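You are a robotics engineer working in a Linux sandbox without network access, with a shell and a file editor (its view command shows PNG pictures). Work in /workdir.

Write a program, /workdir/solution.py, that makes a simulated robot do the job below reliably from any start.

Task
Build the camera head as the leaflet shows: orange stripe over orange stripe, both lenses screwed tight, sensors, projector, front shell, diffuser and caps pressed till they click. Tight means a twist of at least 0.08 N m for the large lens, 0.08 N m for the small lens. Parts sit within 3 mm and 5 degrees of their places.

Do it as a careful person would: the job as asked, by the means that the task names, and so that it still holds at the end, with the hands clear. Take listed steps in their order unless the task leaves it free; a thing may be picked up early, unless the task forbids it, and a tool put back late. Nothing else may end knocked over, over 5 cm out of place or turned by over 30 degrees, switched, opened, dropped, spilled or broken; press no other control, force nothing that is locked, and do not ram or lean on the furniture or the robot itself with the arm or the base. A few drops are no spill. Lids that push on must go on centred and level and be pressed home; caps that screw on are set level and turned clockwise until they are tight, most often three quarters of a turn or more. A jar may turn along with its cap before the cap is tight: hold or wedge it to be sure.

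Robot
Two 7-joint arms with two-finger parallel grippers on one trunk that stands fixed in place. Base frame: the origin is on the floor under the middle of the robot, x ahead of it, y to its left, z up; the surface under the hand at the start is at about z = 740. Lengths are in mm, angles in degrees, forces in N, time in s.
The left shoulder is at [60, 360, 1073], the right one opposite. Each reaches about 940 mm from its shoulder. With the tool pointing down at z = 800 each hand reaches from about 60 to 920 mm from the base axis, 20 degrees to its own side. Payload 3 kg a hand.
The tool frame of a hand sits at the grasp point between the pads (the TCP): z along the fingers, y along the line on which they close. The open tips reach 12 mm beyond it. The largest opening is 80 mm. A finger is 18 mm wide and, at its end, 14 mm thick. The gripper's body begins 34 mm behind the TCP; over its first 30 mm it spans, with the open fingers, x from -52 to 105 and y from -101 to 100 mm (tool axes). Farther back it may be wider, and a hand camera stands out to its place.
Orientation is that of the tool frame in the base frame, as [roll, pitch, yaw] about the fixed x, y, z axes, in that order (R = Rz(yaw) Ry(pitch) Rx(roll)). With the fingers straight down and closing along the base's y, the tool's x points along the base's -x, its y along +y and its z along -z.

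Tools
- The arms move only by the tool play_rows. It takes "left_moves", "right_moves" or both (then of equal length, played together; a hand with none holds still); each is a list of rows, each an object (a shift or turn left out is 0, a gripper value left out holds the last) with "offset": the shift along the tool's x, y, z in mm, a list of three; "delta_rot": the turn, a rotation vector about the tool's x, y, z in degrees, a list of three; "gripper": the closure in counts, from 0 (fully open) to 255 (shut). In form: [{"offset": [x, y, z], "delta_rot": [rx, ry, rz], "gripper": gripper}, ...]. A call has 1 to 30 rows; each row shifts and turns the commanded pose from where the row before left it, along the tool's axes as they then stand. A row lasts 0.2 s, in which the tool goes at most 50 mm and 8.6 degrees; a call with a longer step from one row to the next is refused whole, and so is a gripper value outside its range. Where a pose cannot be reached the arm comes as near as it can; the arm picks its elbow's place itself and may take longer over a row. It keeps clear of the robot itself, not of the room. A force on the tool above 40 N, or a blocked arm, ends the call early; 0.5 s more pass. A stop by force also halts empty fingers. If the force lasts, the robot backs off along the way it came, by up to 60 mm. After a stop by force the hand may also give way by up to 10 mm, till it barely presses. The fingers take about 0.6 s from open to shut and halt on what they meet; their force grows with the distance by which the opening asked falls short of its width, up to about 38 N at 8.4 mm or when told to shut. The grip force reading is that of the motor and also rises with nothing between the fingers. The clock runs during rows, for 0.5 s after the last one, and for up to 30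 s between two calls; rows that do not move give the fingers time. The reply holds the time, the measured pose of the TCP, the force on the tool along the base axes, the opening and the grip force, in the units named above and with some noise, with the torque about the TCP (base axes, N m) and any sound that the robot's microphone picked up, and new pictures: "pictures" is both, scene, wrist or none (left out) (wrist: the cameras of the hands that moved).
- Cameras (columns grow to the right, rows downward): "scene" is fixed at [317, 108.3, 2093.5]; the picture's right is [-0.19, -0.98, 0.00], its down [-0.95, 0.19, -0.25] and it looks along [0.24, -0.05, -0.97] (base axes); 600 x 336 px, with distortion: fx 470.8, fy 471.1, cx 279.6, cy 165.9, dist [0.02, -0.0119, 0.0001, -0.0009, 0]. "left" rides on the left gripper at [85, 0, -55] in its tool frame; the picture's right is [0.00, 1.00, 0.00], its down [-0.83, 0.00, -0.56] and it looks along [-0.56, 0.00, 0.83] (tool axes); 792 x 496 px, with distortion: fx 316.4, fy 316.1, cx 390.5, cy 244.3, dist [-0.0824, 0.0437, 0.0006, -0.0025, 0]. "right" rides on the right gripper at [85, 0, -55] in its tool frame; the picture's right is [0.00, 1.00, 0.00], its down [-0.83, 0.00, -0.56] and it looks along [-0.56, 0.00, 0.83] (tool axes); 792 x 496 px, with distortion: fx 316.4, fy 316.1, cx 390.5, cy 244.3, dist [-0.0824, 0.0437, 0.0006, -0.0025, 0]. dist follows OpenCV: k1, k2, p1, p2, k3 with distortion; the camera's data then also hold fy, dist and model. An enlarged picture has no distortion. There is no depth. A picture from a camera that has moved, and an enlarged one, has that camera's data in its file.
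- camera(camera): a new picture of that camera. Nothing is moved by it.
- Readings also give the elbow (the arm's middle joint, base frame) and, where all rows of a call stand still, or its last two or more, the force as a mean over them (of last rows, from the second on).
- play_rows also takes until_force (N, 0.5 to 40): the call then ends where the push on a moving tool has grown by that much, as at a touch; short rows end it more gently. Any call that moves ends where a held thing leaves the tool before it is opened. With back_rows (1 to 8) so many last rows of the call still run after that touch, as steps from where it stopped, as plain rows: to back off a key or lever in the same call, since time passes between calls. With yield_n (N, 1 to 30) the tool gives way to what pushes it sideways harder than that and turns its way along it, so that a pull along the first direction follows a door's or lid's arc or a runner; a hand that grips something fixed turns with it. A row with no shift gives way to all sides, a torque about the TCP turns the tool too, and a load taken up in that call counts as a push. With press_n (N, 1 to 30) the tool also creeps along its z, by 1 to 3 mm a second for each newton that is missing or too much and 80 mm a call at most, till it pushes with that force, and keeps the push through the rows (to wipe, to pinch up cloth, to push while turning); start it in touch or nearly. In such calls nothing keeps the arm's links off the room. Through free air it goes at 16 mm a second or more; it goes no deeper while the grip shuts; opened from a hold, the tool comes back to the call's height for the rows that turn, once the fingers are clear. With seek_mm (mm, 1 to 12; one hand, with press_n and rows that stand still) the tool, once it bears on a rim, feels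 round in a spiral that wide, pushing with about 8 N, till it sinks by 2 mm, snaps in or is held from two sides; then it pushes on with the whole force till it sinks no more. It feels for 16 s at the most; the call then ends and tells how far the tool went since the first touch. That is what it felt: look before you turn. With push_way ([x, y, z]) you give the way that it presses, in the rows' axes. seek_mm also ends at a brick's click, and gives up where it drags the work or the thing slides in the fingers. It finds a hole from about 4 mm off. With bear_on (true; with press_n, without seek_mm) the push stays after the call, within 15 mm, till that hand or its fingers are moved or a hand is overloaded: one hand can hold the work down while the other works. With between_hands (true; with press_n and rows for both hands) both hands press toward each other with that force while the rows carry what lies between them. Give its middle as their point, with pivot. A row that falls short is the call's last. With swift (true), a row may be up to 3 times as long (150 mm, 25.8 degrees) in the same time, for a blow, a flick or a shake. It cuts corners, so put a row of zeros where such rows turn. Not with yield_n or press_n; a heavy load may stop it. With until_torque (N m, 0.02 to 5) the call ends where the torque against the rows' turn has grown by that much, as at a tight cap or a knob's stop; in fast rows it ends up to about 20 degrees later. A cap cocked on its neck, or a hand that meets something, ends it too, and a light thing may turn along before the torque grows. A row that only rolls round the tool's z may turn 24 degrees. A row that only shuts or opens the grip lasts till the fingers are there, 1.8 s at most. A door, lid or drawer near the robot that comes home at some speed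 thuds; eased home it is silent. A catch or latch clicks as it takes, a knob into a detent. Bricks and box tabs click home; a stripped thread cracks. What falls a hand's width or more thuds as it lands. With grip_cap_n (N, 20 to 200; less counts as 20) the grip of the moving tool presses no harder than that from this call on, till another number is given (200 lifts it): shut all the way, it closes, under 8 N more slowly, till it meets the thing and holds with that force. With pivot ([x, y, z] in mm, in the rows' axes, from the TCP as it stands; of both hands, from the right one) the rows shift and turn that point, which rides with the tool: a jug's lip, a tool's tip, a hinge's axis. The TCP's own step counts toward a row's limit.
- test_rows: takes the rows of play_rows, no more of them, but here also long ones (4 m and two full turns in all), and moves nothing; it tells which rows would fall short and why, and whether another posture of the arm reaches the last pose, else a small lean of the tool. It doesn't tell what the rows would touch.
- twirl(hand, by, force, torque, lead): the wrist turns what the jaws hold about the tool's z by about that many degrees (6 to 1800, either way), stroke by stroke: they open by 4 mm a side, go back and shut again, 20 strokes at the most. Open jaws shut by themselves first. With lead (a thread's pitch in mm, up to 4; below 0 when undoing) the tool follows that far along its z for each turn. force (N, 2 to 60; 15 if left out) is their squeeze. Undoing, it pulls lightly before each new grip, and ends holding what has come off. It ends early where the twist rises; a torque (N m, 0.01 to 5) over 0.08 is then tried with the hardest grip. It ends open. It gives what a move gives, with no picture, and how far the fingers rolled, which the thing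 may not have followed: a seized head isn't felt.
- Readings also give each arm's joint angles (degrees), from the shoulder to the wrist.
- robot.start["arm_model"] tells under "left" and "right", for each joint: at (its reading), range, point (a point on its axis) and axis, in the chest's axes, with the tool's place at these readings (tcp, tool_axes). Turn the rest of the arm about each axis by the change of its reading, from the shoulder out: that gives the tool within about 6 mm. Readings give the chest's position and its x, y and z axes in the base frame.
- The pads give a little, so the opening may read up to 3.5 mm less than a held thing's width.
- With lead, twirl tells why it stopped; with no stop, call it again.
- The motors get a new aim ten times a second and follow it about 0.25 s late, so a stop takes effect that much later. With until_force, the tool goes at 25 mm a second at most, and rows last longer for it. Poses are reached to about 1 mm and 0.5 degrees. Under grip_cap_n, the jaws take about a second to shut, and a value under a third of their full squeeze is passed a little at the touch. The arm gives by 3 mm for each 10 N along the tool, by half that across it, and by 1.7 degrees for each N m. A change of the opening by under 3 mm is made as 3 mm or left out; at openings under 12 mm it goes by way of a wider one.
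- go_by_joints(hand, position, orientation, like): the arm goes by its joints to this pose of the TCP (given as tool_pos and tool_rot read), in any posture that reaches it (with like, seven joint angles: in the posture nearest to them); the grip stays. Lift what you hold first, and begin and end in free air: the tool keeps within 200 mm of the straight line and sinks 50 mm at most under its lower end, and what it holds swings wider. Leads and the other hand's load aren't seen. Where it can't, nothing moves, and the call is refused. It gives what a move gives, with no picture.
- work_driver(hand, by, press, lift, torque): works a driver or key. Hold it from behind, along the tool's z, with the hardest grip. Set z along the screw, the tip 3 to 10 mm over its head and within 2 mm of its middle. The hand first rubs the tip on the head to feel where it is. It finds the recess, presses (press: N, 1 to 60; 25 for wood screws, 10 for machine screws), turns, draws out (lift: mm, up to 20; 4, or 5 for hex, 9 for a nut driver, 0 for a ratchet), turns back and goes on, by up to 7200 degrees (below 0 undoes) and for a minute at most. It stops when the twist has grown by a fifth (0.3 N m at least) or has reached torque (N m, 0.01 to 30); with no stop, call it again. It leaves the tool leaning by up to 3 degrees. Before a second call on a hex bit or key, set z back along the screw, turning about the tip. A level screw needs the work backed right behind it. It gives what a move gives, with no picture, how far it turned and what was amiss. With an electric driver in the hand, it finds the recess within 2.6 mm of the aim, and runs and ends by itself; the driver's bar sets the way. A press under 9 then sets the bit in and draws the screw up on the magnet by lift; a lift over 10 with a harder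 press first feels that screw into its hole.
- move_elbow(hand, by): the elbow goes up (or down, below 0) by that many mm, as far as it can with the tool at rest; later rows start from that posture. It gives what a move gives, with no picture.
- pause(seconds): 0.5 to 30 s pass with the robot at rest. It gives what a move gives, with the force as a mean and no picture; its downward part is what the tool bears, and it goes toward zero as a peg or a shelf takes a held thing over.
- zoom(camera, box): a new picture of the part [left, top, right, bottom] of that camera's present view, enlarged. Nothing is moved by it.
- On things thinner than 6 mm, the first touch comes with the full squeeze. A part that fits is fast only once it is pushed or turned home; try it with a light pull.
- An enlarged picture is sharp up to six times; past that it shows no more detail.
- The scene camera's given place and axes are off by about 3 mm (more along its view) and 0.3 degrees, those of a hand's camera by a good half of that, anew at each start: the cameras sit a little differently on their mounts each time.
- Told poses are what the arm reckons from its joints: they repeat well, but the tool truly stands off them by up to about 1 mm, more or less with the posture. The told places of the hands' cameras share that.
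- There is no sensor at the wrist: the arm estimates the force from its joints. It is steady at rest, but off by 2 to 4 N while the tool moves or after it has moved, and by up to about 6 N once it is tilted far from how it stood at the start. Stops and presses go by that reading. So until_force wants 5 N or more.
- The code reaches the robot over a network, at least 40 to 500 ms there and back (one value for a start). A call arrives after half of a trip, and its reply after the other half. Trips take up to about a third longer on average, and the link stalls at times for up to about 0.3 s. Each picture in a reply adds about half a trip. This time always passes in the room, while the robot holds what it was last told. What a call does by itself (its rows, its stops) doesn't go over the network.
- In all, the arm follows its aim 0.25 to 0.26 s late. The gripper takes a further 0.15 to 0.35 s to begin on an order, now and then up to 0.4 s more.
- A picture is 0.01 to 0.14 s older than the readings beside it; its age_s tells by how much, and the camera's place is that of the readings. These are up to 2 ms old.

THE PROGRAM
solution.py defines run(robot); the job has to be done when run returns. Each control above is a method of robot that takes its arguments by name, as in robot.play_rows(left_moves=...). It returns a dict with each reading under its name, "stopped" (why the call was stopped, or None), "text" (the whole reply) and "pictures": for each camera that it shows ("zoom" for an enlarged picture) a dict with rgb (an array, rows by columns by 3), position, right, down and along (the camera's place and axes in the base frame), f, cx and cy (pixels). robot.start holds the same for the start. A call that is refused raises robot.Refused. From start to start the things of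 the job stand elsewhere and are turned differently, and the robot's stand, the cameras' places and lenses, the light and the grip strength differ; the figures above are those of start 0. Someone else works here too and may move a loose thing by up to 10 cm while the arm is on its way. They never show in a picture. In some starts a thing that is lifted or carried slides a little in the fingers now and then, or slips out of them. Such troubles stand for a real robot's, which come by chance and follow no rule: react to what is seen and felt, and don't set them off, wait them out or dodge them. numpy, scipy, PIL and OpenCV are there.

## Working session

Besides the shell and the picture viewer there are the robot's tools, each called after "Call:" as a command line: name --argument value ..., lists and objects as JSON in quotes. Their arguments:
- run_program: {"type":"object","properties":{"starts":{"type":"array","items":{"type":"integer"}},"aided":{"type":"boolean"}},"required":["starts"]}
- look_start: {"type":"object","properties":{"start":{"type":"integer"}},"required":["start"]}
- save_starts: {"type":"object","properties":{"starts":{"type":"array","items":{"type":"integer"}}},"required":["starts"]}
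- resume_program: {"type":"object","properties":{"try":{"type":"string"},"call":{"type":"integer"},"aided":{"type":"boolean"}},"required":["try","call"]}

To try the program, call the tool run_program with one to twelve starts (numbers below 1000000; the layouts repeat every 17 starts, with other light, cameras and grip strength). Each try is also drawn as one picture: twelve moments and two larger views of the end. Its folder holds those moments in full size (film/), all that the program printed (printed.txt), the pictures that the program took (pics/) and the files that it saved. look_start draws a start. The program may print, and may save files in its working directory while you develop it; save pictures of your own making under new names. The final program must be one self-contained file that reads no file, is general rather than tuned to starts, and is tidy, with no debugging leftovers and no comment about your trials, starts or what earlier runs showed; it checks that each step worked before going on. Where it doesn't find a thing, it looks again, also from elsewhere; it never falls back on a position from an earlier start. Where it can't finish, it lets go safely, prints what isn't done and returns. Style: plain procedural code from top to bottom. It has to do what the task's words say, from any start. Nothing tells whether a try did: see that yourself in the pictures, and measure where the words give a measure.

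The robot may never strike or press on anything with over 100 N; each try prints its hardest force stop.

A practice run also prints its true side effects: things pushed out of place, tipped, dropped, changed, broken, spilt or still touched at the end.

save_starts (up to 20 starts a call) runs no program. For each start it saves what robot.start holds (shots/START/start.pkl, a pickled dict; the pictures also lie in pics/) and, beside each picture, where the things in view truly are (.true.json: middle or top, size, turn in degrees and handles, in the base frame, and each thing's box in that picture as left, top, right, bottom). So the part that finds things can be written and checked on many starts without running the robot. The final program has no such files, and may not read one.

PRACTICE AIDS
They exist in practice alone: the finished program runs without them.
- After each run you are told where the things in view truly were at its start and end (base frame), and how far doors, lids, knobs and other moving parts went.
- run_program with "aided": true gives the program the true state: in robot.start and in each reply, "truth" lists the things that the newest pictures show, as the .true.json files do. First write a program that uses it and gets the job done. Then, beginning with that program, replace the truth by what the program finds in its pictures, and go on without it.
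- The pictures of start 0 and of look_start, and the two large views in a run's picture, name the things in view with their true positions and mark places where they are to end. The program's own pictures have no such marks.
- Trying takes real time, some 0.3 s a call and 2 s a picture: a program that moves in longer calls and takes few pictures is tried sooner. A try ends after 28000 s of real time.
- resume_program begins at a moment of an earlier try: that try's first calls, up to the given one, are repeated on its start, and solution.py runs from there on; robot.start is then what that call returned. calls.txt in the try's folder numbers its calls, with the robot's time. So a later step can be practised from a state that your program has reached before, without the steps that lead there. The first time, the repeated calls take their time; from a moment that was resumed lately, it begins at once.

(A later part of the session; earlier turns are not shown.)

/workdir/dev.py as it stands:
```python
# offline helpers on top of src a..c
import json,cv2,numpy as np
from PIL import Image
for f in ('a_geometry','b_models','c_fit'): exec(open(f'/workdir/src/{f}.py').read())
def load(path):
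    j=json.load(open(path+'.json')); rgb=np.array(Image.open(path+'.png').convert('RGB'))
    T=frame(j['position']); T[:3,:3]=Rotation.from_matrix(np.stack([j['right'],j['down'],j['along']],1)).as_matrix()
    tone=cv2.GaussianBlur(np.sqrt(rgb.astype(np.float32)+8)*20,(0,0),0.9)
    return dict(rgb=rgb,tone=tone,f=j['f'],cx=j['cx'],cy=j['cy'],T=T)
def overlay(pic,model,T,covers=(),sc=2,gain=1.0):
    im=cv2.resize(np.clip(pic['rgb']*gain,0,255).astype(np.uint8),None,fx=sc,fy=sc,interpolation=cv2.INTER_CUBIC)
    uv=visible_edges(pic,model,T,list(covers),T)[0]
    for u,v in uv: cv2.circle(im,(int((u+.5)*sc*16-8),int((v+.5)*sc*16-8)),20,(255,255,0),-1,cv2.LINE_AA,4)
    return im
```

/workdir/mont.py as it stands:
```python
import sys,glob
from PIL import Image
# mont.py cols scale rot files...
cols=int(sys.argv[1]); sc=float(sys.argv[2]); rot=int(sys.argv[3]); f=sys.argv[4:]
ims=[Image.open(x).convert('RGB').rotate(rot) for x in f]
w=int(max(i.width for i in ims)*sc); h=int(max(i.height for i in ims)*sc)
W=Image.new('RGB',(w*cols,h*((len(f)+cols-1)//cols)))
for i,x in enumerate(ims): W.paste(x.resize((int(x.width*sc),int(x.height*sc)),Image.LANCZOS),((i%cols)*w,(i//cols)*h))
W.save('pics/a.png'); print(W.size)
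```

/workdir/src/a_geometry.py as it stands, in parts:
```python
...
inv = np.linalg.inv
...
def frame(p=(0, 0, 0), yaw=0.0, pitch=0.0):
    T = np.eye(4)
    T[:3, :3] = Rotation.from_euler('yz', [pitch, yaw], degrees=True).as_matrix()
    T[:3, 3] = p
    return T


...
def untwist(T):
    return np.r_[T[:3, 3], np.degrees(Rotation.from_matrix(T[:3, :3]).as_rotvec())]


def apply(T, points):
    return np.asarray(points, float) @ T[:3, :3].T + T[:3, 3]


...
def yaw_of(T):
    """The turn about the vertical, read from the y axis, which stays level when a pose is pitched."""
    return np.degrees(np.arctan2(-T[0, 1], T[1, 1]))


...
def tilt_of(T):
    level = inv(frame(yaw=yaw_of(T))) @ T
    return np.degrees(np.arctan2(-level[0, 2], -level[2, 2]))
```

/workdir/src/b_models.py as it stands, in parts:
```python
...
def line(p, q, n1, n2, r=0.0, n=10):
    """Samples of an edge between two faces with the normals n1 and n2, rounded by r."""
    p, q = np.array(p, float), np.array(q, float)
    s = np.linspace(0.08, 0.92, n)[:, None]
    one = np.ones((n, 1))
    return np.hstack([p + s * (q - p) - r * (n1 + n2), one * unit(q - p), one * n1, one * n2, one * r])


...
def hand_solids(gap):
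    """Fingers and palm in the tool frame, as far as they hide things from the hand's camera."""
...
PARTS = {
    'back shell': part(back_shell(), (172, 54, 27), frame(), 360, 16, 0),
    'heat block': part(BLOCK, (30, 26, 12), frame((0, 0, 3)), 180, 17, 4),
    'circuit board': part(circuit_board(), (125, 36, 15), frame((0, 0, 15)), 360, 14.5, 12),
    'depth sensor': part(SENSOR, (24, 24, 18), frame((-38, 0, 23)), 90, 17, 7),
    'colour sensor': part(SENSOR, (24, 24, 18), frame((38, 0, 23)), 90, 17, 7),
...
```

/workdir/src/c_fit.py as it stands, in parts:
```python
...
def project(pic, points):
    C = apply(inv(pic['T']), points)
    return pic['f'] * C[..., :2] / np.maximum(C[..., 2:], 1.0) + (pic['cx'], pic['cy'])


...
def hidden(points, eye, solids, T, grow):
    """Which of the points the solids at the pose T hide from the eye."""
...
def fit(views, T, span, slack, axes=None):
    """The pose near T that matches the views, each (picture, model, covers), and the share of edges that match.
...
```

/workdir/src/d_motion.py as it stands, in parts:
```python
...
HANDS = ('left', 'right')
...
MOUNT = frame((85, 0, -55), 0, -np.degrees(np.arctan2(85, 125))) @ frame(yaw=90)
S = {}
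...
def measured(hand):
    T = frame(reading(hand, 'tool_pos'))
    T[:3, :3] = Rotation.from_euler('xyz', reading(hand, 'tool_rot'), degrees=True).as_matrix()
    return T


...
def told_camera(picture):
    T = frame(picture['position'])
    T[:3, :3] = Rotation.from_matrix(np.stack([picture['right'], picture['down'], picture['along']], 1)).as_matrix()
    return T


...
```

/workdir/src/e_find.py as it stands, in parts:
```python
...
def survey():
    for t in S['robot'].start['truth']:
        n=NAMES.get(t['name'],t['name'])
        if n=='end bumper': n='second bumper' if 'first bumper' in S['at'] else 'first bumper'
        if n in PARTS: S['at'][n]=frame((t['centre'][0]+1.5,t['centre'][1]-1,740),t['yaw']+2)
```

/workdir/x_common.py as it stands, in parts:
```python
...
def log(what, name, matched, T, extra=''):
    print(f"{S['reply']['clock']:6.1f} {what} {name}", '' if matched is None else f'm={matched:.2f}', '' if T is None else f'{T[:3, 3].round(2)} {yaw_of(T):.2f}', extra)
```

Call:
run_program --starts '[8]' --aided true

```text
start 8: the program ran to its end; ended at 185 s after 81 calls; force stops 1, the hardest at 40 N; side effects: none; picture: runs/014_start8/film.png
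truly, at the start (base frame, mm): camera back shell middle [596.0, 39.0, 753.0], turned 40.0 degrees; copper heat block middle [382.0, 126.0, 746.0], turned -35.0 degrees; circuit board middle [576.0, 203.0, 747.0], turned 41.0 degrees; end bumper middle [750.0, -97.0, 762.0], turned -63.0 degrees; end bumper middle [608.0, 312.0, 762.0], turned -77.0 degrees; depth sensor middle [750.0, 54.0, 749.0], turned -116.0 degrees; dot projector middle [692.0, 193.0, 749.0], turned -56.0 degrees; colour sensor middle [729.0, 320.0, 749.0], turned -105.0 degrees; camera front shell middle [475.0, -236.0, 758.0], turned -71.0 degrees; large lens middle [587.0, -89.0, 758.0], turned -100.0 degrees; large lens cap middle [694.0, -162.0, 746.0], turned -90.0 degrees; small lens middle [645.0, -169.0, 755.0], turned -99.0 degrees; small lens cap middle [714.0, -215.0, 746.0], turned -158.0 degrees; projector diffuser middle [565.0, -261.0, 747.0], turned -119.0 degrees
truly, at the end (base frame, mm): camera back shell middle [596.0, 39.0, 753.0], turned 40.0 degrees; copper heat block middle [382.0, 126.0, 746.0], turned -35.0 degrees; circuit board middle [576.0, 203.0, 747.0], turned 41.0 degrees; end bumper middle [750.0, -97.0, 762.0], turned -63.0 degrees; end bumper middle [608.0, 312.0, 762.0], turned -77.0 degrees; depth sensor middle [750.0, 54.0, 749.0], turned -116.0 degrees; dot projector middle [692.0, 193.0, 749.0], turned -56.0 degrees; colour sensor middle [729.0, 320.0, 749.0], turned -105.0 degrees; camera front shell middle [497.0, -311.0, 758.0], turned 108.0 degrees; large lens middle [587.0, -89.0, 758.0], turned -100.0 degrees; large lens cap middle [694.0, -162.0, 746.0], turned -90.0 degrees; small lens middle [486.0, -275.0, 787.0], turned -5.0 degrees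; small lens cap middle [714.0, -215.0, 746.0], turned -158.0 degrees; projector diffuser middle [512.0, -310.0, 784.0], turned 153.0 degrees
7, -1.2, 2.1] [-2.5, 3.6, 0.5] [-0.38, -0.18, -0.1] ['the right tool went since the first touch: [0.9, 3.3, -2.6]', 'stops so far: 1, the hardest at 40 N', 'stopped in row 5 (right hand): the force on the tool passed its limit at 40 N (the readings are from after the stop); the commanded pose is now the me']
61.6 15 [-0.8, -1.3, 2.1] [-6.2, 2.2, 13.1] [-0.39, -0.13, -0.11] ['stops so far: 1, the hardest at 40 N']
63.2 20 [-0.8, -1.4, 2.1] [-7.9, 1.5, 18.9] [-0.41, -0.12, -0.11] ['stops so far: 1, the hardest at 40 N']
64.8 25 [-0.8, -1.5, 2.1] [-9.5, 1.1, 24.0] [-0.42, -0.08, -0.1] ['stops so far: 1, the hardest at 40 N']
66.4 30 [-0.8, -1.6, 2.1] [-11.0, 0.5, 29.6] [-0.43, -0.06, -0.12] ['stops so far: 1, the hardest at 40 N']
  70.1 measure front shell m=0.94 [ 476.52 -235.32  740.21] -71.73 
  74.3 measure small lens m=0.95 [ 644.96 -169.76  740.27] -97.00 
  77.5 gripped small lens   23.2
  82.7 measure front shell m=0.99 [ 476.94 -235.43  740.21] -71.35 
  82.7 held small lens m=0.97  [-0.17  0.01 -0.67 -0.2   0.03 -0.  ]
85.8 touch [-0.4, -0.5, 4.2] [-1.7, 2.5, -0.1] [-0.23, -0.13, 0.04] ['stops so far: 1, the hardest at 40 N', "stopped in row 6 (right hand): the force on the tool changed by as much as was asked; the commanded pose now lies on the row's line, as far along as t"]
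86.8 stroke 20 [-0.8, -0.5, 4.1] [0.7, 2.9, -0.6] [-0.28, 0.11, 0.08] ['stops so far: 1, the hardest at 40 N', 'stopped in row 3 (right hand): the torque grew by the amount asked; the commanded pose is now the measured one']
95.0 twirl 0.1 [2.2, 2.0, 2.9] [-0.6, 3.6, -1.2] [-0.31, -0.01, -0.12] ['stops so far: 1, the hardest at 40 N', 'fingers rolled: 180.0', 'strokes: 2']
112.7 twirl 0.15 [1.9, 2.3, 2.8] [-0.7, 2.7, -0.3] [-0.26, -0.04, 0.19] ['stops so far: 1, the hardest at 40 N', 'fingers rolled: 180.0', 'strokes: 2']
130.2 twirl 0.2 [1.9, 2.1, 2.6] [-0.2, 2.6, 1.9] [-0.23, 0.1, 0.08] ['stops so far: 1, the hardest at 40 N', 'fingers rolled: 180.0', 'strokes: 2']
148.1 twirl 0.3 [1.8, 3.3, 2.5] [0.0, 1.1, -1.7] [-0.07, 0.01, -0.01] ['stops so far: 1, the hardest at 40 N', 'fingers rolled: 180.0', 'strokes: 2']
165.9 twirl 0.45 [0.7, 4.0, 2.1] [0.0, 1.4, 0.5] [-0.15, 0.01, 0.03] ['stops so far: 1, the hardest at 40 N', 'fingers rolled: 180.0', 'strokes: 2']
183.3 twirl 0.7 [0.9, 4.4, 2.2] [-0.4, 3.8, 0.7] [-0.27, -0.12, -0.04] ['stops so far: 1, the hardest at 40 N', 'fingers rolled: 180.0', 'strokes: 2']
 185.3 measure front shell m=0.43 [ 472.91 -239.46  740.09] -72.12
```

```bash
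cd /workdir; head -c 5200 runs/014_start8/printed.txt
```

```text
   9.6 measure diffuser m=0.96 [ 565.47 -261.47  740.18] -117.00 
  12.9 gripped diffuser   16.7
  17.6 measure front shell m=0.94 [ 473.5  -237.14  739.99] -71.20 
  17.6 held diffuser m=0.96  [ 0.7   0.   -1.12  0.02  0.37  0.  ]
  18.9 measure front shell m=0.91 [ 473.59 -236.79  740.52] -71.27 
21.5 (0, 0) [0.6, 0.4, 4.4] [-1.3, 1.4, 4.2] [-0.18, 0.04, 0.06] ["stopped in row 5 (right hand): the force on the tool changed by as much as was asked; the commanded pose now lies on the row's line, as far along as t"]
  22.2 measure front shell m=0.95 [ 473.56 -236.87  740.6 ] -71.27 
25.0 (0.8, 0) [1.0, -0.3, 3.3] [-0.1, 2.8, 0.3] [-0.34, 0.04, -0.03] ["stopped in row 6 (right hand): the force on the tool changed by as much as was asked; the commanded pose now lies on the row's line, as far along as t"]
  25.8 measure front shell m=0.96 [ 472.78 -237.22  740.66] -71.25 
28.6 (-0.8, 0) [-0.5, 0.1, 4.3] [-0.8, 3.5, -0.4] [-0.4, -0.17, -0.01] ["stopped in row 7 (right hand): the force on the tool changed by as much as was asked; the commanded pose now lies on the row's line, as far along as t"]
  29.4 measure front shell m=0.97 [ 472.67 -237.4   740.5 ] -71.29 
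31.9 (0, 0.8) [0.2, 1.0, 4.5] [-1.9, 1.3, 2.0] [-0.14, -0.03, 0.01] ["stopped in row 5 (right hand): the force on the tool changed by as much as was asked; the commanded pose now lies on the row's line, as far along as t"]
  32.7 measure front shell m=0.93 [ 472.87 -237.61  740.38] -71.32 
35.7 (0, -0.8) [0.6, -0.5, 1.8] [0.9, 1.4, 0.9] [-0.07, 0.17, -0.02] ["stopped in row 7 (right hand): the force on the tool changed by as much as was asked; the commanded pose now lies on the row's line, as far along as t"]
  36.5 measure front shell m=0.93 [ 472.22 -237.49  740.35] -71.23 
39.1 (1.6, 0) [1.6, 0.3, 4.8] [0.7, 0.5, -1.3] [0.09, 0.19, 0.1] ["stopped in row 5 (right hand): the force on the tool changed by as much as was asked; the commanded pose now lies on the row's line, as far along as t"]
  39.9 measure front shell m=0.96 [ 472.16 -237.4   740.29] -71.24 
42.4 (-1.6, 0) [-1.6, 0.2, 4.7] [1.9, 0.9, 0.3] [-0.2, 0.21, 0.0] ["stopped in row 5 (right hand): the force on the tool changed by as much as was asked; the commanded pose now lies on the row's line, as far along as t"]
  43.1 measure front shell m=0.95 [ 472.13 -237.37  740.29] -71.21 
45.6 (0, 0) [0.0, 0.2, 4.5] [0.8, 1.4, 0.5] [-0.24, 0.16, 0.0] ["stopped in row 5 (right hand): the force on the tool changed by as much as was asked; the commanded pose now lies on the row's line, as far along as t"]
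  46.3 measure front shell m=0.92 [ 472.2  -237.49  740.3 ] -71.21 
48.8 touch [2.4, 1.2, 4.6] [-0.8, 2.6, 2.3] [-0.2, -0.09, -0.03] ["stopped in row 5 (right hand): the force on the tool changed by as much as was asked; the commanded pose now lies on the row's line, as far along as t"]
60.1 seek [-0.7, -1.2, 2.1] [-2.5, 3.6, 0.5] [-0.38, -0.18, -0.1] ['the right tool went since the first touch: [0.9, 3.3, -2.6]', 'stops so far: 1, the hardest at 40 N', 'stopped in row 5 (right hand): the force on the tool passed its limit at 40 N (the readings are from after the stop); the commanded pose is now the me']
61.6 15 [-0.8, -1.3, 2.1] [-6.2, 2.2, 13.1] [-0.39, -0.13, -0.11] ['stops so far: 1, the hardest at 40 N']
63.2 20 [-0.8, -1.4, 2.1] [-7.9, 1.5, 18.9] [-0.41, -0.12, -0.11] ['stops so far: 1, the hardest at 40 N']
64.8 25 [-0.8, -1.5, 2.1] [-9.5, 1.1, 24.0] [-0.42, -0.08, -0.1] ['stops so far: 1, the hardest at 40 N']
66.4 30 [-0.8, -1.6, 2.1] [-11.0, 0.5, 29.6] [-0.43, -0.06, -0.12] ['stops so far: 1, the hardest at 40 N']
  70.1 measure front shell m=0.94 [ 476.52 -235.32  740.21] -71.73 
  74.3 measure small lens m=0.95 [ 644.96 -169.76  740.27] -97.00 
  77.5 gripped small lens   23.2
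  82.7 measure front shell m=0.99 [ 476.94 -235.43  740.21] -71.35 
  82.7 held small lens m=0.97  [-0.17  0.01 -0.67 -0.2   0.03 -0.  ]
85.8 touch [-0.4, -0.5, 4.2] [-1.7, 2.5, -0.1] [-0.23, -0.13, 0.04] ['stops so far: 1, the hardest at 40 N', "stopped in row 6 (right hand): the force on the tool changed by as much as was asked; the commanded pose now lies on the row's line, as far along as t"]
86.8 stroke 20 [-0.8, -0.5, 4.1] [0.7, 2.9, -0.6] [-0.28, 0.11, 0.08] ['stops so far: 1, the hardest at 40 N', 'stopped in row 3 (right hand): the torque grew by the amount asked; the commanded pose is now the measured one']
95.0 twirl 0.1 [2.2, 2.0, 2.9] [-0.6, 3.6, -1.2] [-0.31, -0.01, -0.12] ['stops so far: 1, the hardest at 40 N', 'fingers rolled: 180.0', 'strokes: 2']
112.7 twirl 0.15 [1.9, 2.3, 2.8] [-0.7, 2.7, -0.3] [-0.26, -0.04, 0.19] ['stops so far: 1, the hardest at 40 N', 'fingers rolled: 180.0', 'strokes: 2']
130.2 twirl 0.2 [1.9, 2.1, 2.6] [-0.2, 2.6, 1.9] [-0.23, 0.1, 0.08] ['stops so far: 1, the hardest at 40 N', 'fingers rolled: 180.0', 'strokes: 2']
148.1 twirl 0.3 [1.8, 3.3, 2.5] [0.0, 1.1, -1.7] [-0.07, 0.01, -0.01] ['stops so far: 1, the hardest at 40 N', 'fingers rolled: 180.0', 'strokes: 2']
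165.9 twirl 0.45 [0.7, 4.0, 2.1] [0.0, 1.4, 0.5] [-0.15, 0.01, 0.03] ['stops so far: 1, the hardest at 40 N', 'fingers rolled: 180.0', 'strokes: 2']
183.3 twirl 0.7 [0.9, 4.4, 2.2] [-0.4, 3.8, 0.7] [-0.27, -0.12, -
```

```bash
cd /workdir; ls runs/014_start8/pics/*zoom.png | xargs -n1 basename | tr '\n' ' '; f=($(ls runs/014_start8/pics/*zoom.png)); python3 mont.py 2 1.0 180 ${f[2]} ${f[4]} ${f[5]} ${f[14]}
```

```text
005_zoom.png 007_zoom.png 009_zoom.png 017_zoom.png 018_zoom.png 020_zoom.png 024_zoom.png 029_zoom.png 034_zoom.png 038_zoom.png 043_zoom.png 048_zoom.png 052_zoom.png 057_zoom.png 070_zoom.png 073_zoom.png 080_zoom.png 081_zoom.png 099_zoom.png (1584, 996)
```

View /workdir/pics/a.png

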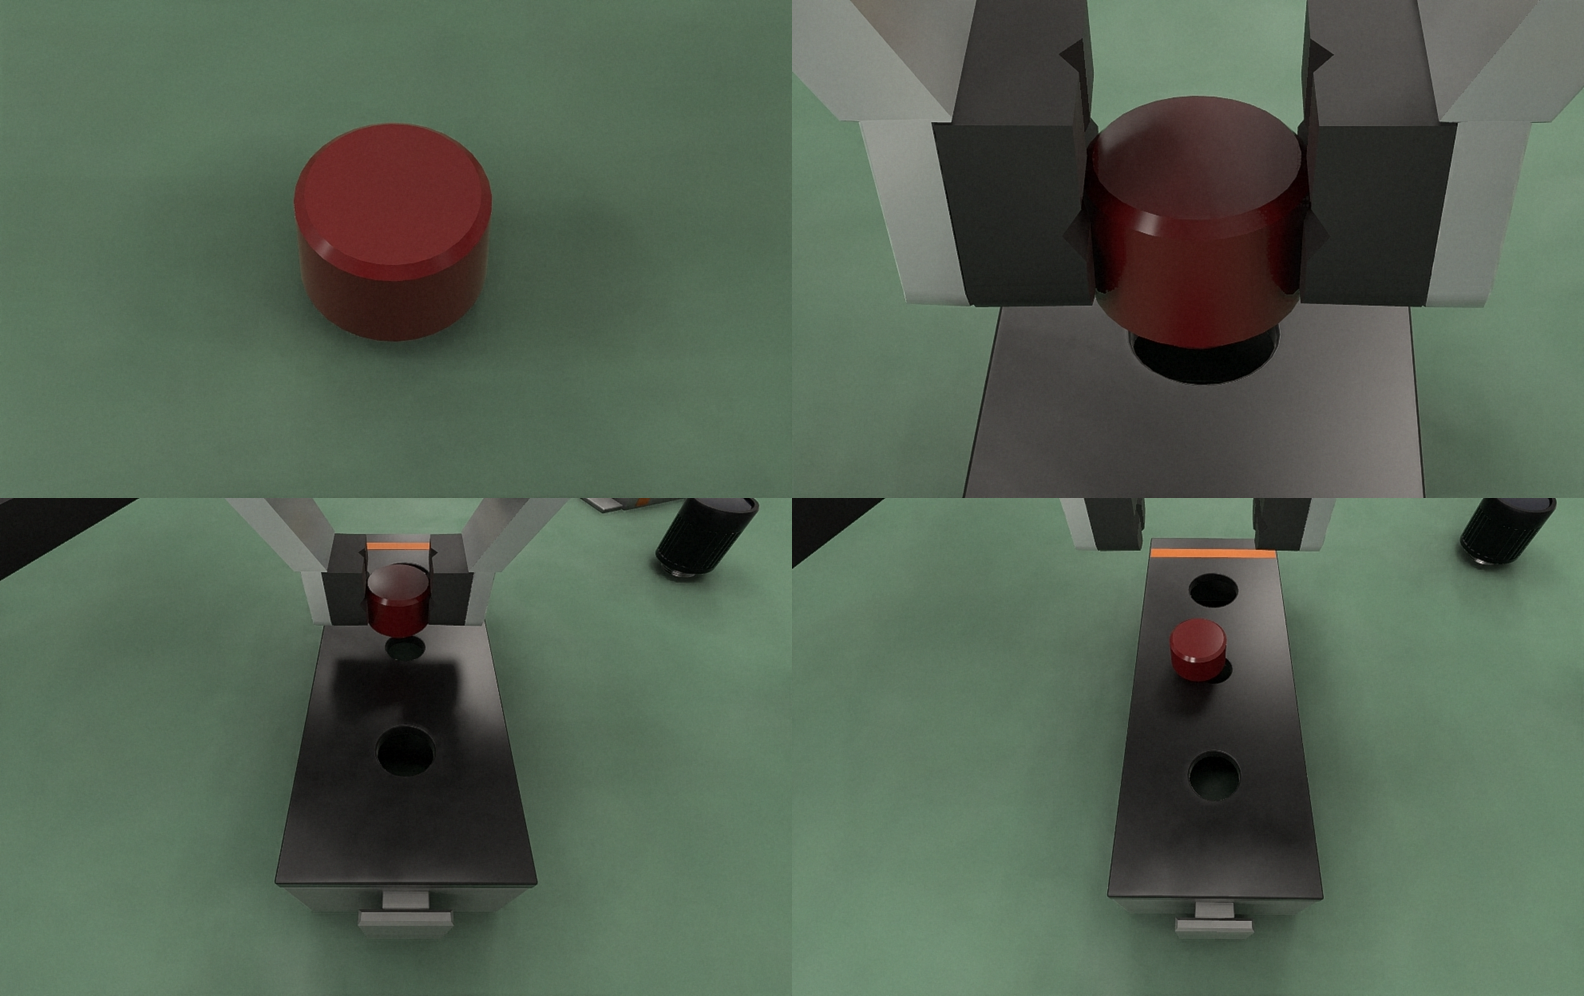

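```bash
cd /workdir; cat > m3.py <<'EOF'
from dev import *
import glob
exec(open('src/d_motion.py').read())
R='runs/014_start8/pics/'
M=PARTS['front shell']['model']; D=PARTS['diffuser']['model']
ims=[]
for n in (17,20,24,29,34,38,43,48,52,57):
    p=load(R+f'{n:03d}_zoom'); tool=p['T']@inv(MOUNT)
    p['T']=tool@frame((0.48,-0.83,0.96))@MOUNT
    cov=[(hand_solids(16.7),tool)]
    Td,m2=fit([(p,D,cov)],tool@inv(frame((0,0,18),0,180)),(2,2,2,0,0,0),(2,2,1,.1,.1,.1))
    T,m=fit([(p,M,cov+[(D['solids'],Td)])],frame((473,-237.2,740),-71.25),(2,2,0,0,0,1),(2,2,.3,.01,.01,1))
    print(n,round(m,2),round(m2,2),T[:3,3].round(2),'tool in shell',apply(inv(T),tool[:3,3]).round(2),'diff in shell',apply(inv(T),Td[:3,3]).round(2),'diff in tool',apply(inv(tool),Td[:3,3]).round(2), tool[:3,2].round(4))
    if n==20: Image.fromarray(overlay(p,M,T,gain=1.5)[::-1,::-1]).save('pics/a.png')
EOF
python3 m3.py; cat runs/014_start8/pics/000_right.json; python3 -c "
import pickle
s=pickle.load(open('shots/8/start.pkl','rb')); print(s['right_tool_pos'],s['right_tool_rot'])"
```

```text
17 0.93 0.98 [ 474.66 -237.36  740.05] tool in shell [ 0.92  1.2  89.89] diff in shell [ 1.28  1.32 72.83] diff in tool [ 0.28 -0.1  17.06] [ 0.0027 -0.0047 -1.    ]
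20 0.89 0.97 [ 474.51 -236.71  740.17] tool in shell [-0.14 -1.97 60.77] diff in shell [-0.05 -1.87 43.65] diff in tool [ 0.22 -0.11 17.11] [-0.0031  0.0069 -1.    ]
24 0.93 0.94 [ 474.46 -236.77  740.21] tool in shell [-0.24 -1.51 61.02] diff in shell [-0.41 -1.48 43.75] diff in tool [-0.04 -0.05 17.28] [-0.0036  0.0066 -1.    ]
29 0.93 0.94 [ 473.66 -237.09  740.23] tool in shell [-0.48 -0.9  61.1 ] diff in shell [-0.08 -0.74 44.29] diff in tool [ 0.52 -0.18 16.81] [-0.0037  0.0066 -1.    ]
34 0.96 0.94 [ 473.54 -237.27  740.06] tool in shell [-0.46 -0.85 61.39] diff in shell [-0.31 -0.73 44.4 ] diff in tool [ 0.28 -0.14 16.99] [-0.0035  0.0069 -1.    ]
38 0.92 0.92 [ 473.75 -237.47  739.96] tool in shell [ 0.13 -1.53 61.4 ] diff in shell [-0.14 -1.5  44.07] diff in tool [-0.13 -0.05 17.33] [-0.0034  0.007  -1.    ]
43 0.91 0.99 [ 473.14 -237.4   739.97] tool in shell [ 1.000e-02 -1.200e+00  6.059e+01] diff in shell [-0.2  -1.11 43.29] diff in tool [-0.07 -0.11 17.29] [-0.0039  0.0068 -1.    ]
48 0.96 0.93 [ 473.08 -237.3   739.91] tool in shell [-0.21 -1.62 60.93] diff in shell [-0.48 -1.57 43.63] diff in tool [-0.14 -0.08 17.3 ] [-0.0038  0.0066 -1.    ]
52 0.91 0.99 [ 473.04 -237.26  739.91] tool in shell [-0.17 -1.59 60.44] diff in shell [-0.25 -1.5  43.3 ] diff in tool [ 0.06 -0.11 17.14] [-0.0039  0.0067 -1.    ]
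57 0.93 0.94 [ 473.11 -237.39  739.93] tool in shell [-0.46 -1.68 60.94] diff in shell [-0.71 -1.62 43.67] diff in tool [-0.11 -0.08 17.27] [-0.004   0.0069 -1.    ]
{"position": [409.4, -189.1, 1135.7], "right": [0.0018, 1.0, -0.0008], "down": [0.8276, -0.0011, 0.5614], "along": [0.5614, -0.0017, -0.8276], "f": 316.4, "cx": 390.5, "cy": 244.3, "fy": 316.1, "dist": [-0.0824, 0.0437, 0.0006, -0.0025, 0], "model": "radial", "age_s": 0.027}[494.6, -188.4, 1080.9] [-180.0, 0.0, 180.0]
```

```bash
cd /workdir; cat > m4.py <<'EOF'
from dev import *
import glob,pickle
exec(open('src/d_motion.py').read())
np.set_printoptions(suppress=True,linewidth=150)
for run,st in (('007_start17',17),('008_start0',0)):
    s=pickle.load(open(f'shots/{st}/start.pkl','rb')); S['reply']=s
    for h in HANDS: print(run,h,'start',untwist(inv(measured(h))@told_camera(s['pictures'][h])@inv(MOUNT)).round(2))
    for f in sorted(glob.glob(f'runs/{run}/*.pkl'))[::3]:
        d=pickle.load(open(f,'rb')); Tt=np.eye(4); Tt[:3,3],Tt[:3,:3]=d['tool']
        print('  ',d['hand'],round(yaw_of(Tt)),round(tilt_of(Tt)),untwist(inv(Tt)@told_camera(d['pic'])@inv(MOUNT)).round(2))
EOF
python3 m4.py | head -60
```

```text
007_start17 left start [-1.02 -0.43 -1.03  0.01 -0.02  0.02]
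007_start17 right start [ 0.43 -0.53  0.09  0.02 -0.08  0.01]
   left -97 20 [ 0.2   0.77 -0.09 -0.03  0.08 -0.11]
   left -50 -15 [-1.22  0.05 -0.68 -0.   -0.1   0.22]
   left -90 0 [ 0.18  0.95 -1.18 -0.02 -0.02  0.08]
   right 90 -56 [ 0.29  0.8   0.32  0.04  0.06 -0.02]
   left 8 0 [-0.92 -0.43 -1.33  0.07 -0.06 -0.01]
   left -90 -56 [-0.83  0.66 -0.51 -0.11 -0.08  0.14]
   right 0 0 [ 0.56 -0.07 -0.06  0.06 -0.04  0.  ]
   left -90 -56 [-1.05  1.02 -0.43 -0.11  0.    0.06]
008_start0 left start [-0.44 -0.97 -0.82  0.07 -0.04  0.03]
008_start0 right start [ 0.56  0.47  0.44  0.07 -0.04  0.04]
   left 0 0 [-0.08 -0.99 -0.97  0.07 -0.08  0.04]
   right 0 0 [ 0.76  0.51 -0.07  0.08 -0.05  0.01]
   left -97 20 [-0.72  0.37 -1.07 -0.03 -0.02 -0.03]
   left 10 -20 [-0.15 -1.8  -1.03 -0.06 -0.08  0.12]
   left -130 -15 [-0.33  0.88 -0.79 -0.01 -0.07  0.02]
   left 70 -10 [ 0.97 -0.82 -0.95  0.13  0.06  0.03]
   left -60 -20 [-1.72 -0.57 -0.66 -0.02 -0.03  0.12]
   left -97 20 [-0.46  0.87 -1.17 -0.04 -0.07 -0.01]
   left 10 -20 [-0.2  -1.46 -0.85  0.05  0.    0.11]
   left -130 -15 [-1.23  0.58 -0.73 -0.04 -0.07  0.06]
   left 70 -10 [ 0.92 -1.02 -1.11  0.09  0.04  0.16]
   right 0 -25 [ 0.47  0.93 -0.35  0.07 -0.05 -0.19]
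   right 90 -25 [ 0.26  0.26  0.11 -0.01  0.08  0.09]
   right -7 18 [ 0.54  1.58 -0.3  -0.01 -0.11 -0.06]
   right -80 -10 [ 0.34 -0.1   0.06 -0.   -0.04 -0.04]
   right 0 -25 [ 0.4   0.22 -0.82  0.11 -0.05  0.07]
   right 90 -25 [-0.37  0.57  0.44  0.08  0.04  0.14]
   right -8 17 [ 0.65  0.38  0.43  0.05 -0.04 -0.03]
   right -80 -10 [ 0.13 -0.61  0.15 -0.01 -0.   -0.12]
```

```bash
cd /workdir; cat > d0.py <<'EOF'
from dev import *
import glob,pickle,re
exec(open('src/d_motion.py').read())
np.set_printoptions(suppress=True,linewidth=170)
NAMES={'camera back shell':'back shell','copper heat block':'heat block','camera front shell':'front shell','large lens cap':'large cap','small lens cap':'small cap','projector diffuser':'diffuser'}
def data():
    for f in sorted(glob.glob('runs/01[12]_start*/survey.pkl'),key=lambda f:int(re.search(r'start(\d+)',f)[1])):
        d=pickle.load(open(f,'rb')); st=int(re.search(r'start(\d+)',f)[1])
        for p in d['pics']: p['tone']=cv2.GaussianBlur(np.sqrt(p['rgb'].astype(np.float32)+8)*20,(0,0),0.9)
        tr=[dict(t,name=NAMES.get(t['name'],t['name'])) for t in d['truth']]
        yield st,d['pics'],tr
EOF
cat > d1.py <<'EOF'
from d0 import *
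import matplotlib; matplotlib.use('Agg'); import matplotlib.pyplot as plt
pts={}
for st,pics,tr in data():
    meds=[]
    for p in pics:
        L=np.log(cv2.GaussianBlur(p['rgb'].astype(np.float32),(0,0),0.8)+6)
        c=L[...,[0,2]]-L[...,1:2]
        g=(c[...,0]<-.1)&(c[...,1]<-.05)
        med=np.median(L[g],0); meds.append(np.exp(med)-6)
        cc=c-(med[[0,2]]-med[1]); v=L.max(2)-med[1]
        rng=np.random.default_rng(0); idx=np.argwhere(g)[rng.integers(g.sum(),size=60)]
        pts.setdefault('table',[]).extend(np.c_[cc[idx[:,0],idx[:,1]],v[idx[:,0],idx[:,1]]])
        for t in tr:
            if t['name'] in('leaflet',) or t['name'] not in PARTS and t['name']!='end bumper': continue
            P=apply(frame(t['centre'],t['yaw']),rng.uniform(-.3,.3,(12,3))*t['size'])
            uv=project(p,P).round().astype(int)
            if (uv<3).any() or (uv>(788,492)).any() or hidden(P,p['T'][:3,3],*p['fingers'],3).any(): continue
            pts.setdefault(t['name'],[]).extend(np.c_[cc[uv[:,1],uv[:,0]],v[uv[:,1],uv[:,0]]])
    print(st,np.mean(meds,0).round(),end='; ')
fig,ax=plt.subplots(3,5,figsize=(18,10))
for a,(k,v) in zip(ax.ravel(),pts.items()):
    v=np.array(v); a.scatter(v[:,0],v[:,1],c=v[:,2],s=4,vmin=-1.5,vmax=.7,cmap='jet'); a.set_title(k); a.grid(); a.set_xlim(-1.2,2); a.set_ylim(-1.3,1.4)
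plt.tight_layout(); plt.savefig('pics/a.png',dpi=85)
EOF
python3 d1.py
```

```text
Traceback (most recent call last):
  File "/workdir/d1.py", line 2, in <module>
    import matplotlib; matplotlib.use('Agg'); import matplotlib.pyplot as plt
    ^^^^^^^^^^^^^^^^^
ModuleNotFoundError: No module named 'matplotlib'
```

```bash
cd /workdir; python3 - <<'EOF'
s=open('d1.py').read().replace("import matplotlib; matplotlib.use('Agg'); import matplotlib.pyplot as plt\n","")
s=s[:s.index('fig,ax')]+'''
W=np.full((3*330,5*330,3),255,np.uint8)
for i,(k,v) in enumerate(pts.items()):
    ox,oy=(i%5)*330,(i//5)*330; f=lambda x,y:(int(ox+(x+1.2)*100),int(oy+(1.5-y)*100))
    for g in np.arange(-1,2.01,.5):
        cv2.line(W,f(g,-1.5),f(g,1.4),(0,0,0) if g==0 else (200,200,200)); 
        if g<1.4: cv2.line(W,f(-1.1,g),f(2,g),(0,0,0) if g==0 else (200,200,200))
    for x,y,z in v:
        col=cv2.applyColorMap(np.uint8([[np.clip((z+1.5)/2.2,0,1)*255]]),cv2.COLORMAP_JET)[0,0][::-1]
        cv2.circle(W,f(np.clip(x,-1.2,2),np.clip(y,-1.6,1.4)),1,col.tolist(),-1)
    cv2.putText(W,k,(ox+5,oy+25),0,.6,(0,0,0),1)
Image.fromarray(W).save('pics/a.png')
'''
open('d1.py','w').write(s)
EOF
python3 d1.py
```

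```text
0 [ 98. 123. 102.]; 1 [ 95. 122. 103.]; 2 [ 89. 119. 103.]; 3 [ 94. 124. 104.]; 4 [ 87. 112.  95.]; 5 [ 93. 119.  98.]; 6 [103. 135. 115.]; 7 [ 84. 113.  97.]; 9 [ 93. 122. 101.]; 10 [ 88. 115.  99.]; 11 [ 99. 127. 106.]; 12 [ 86. 112.  92.]; 13 [ 83. 106.  88.]; 14 [ 94. 121.  99.]; 15 [100. 129. 107.]; 16 [ 90. 118. 101.]; 
```

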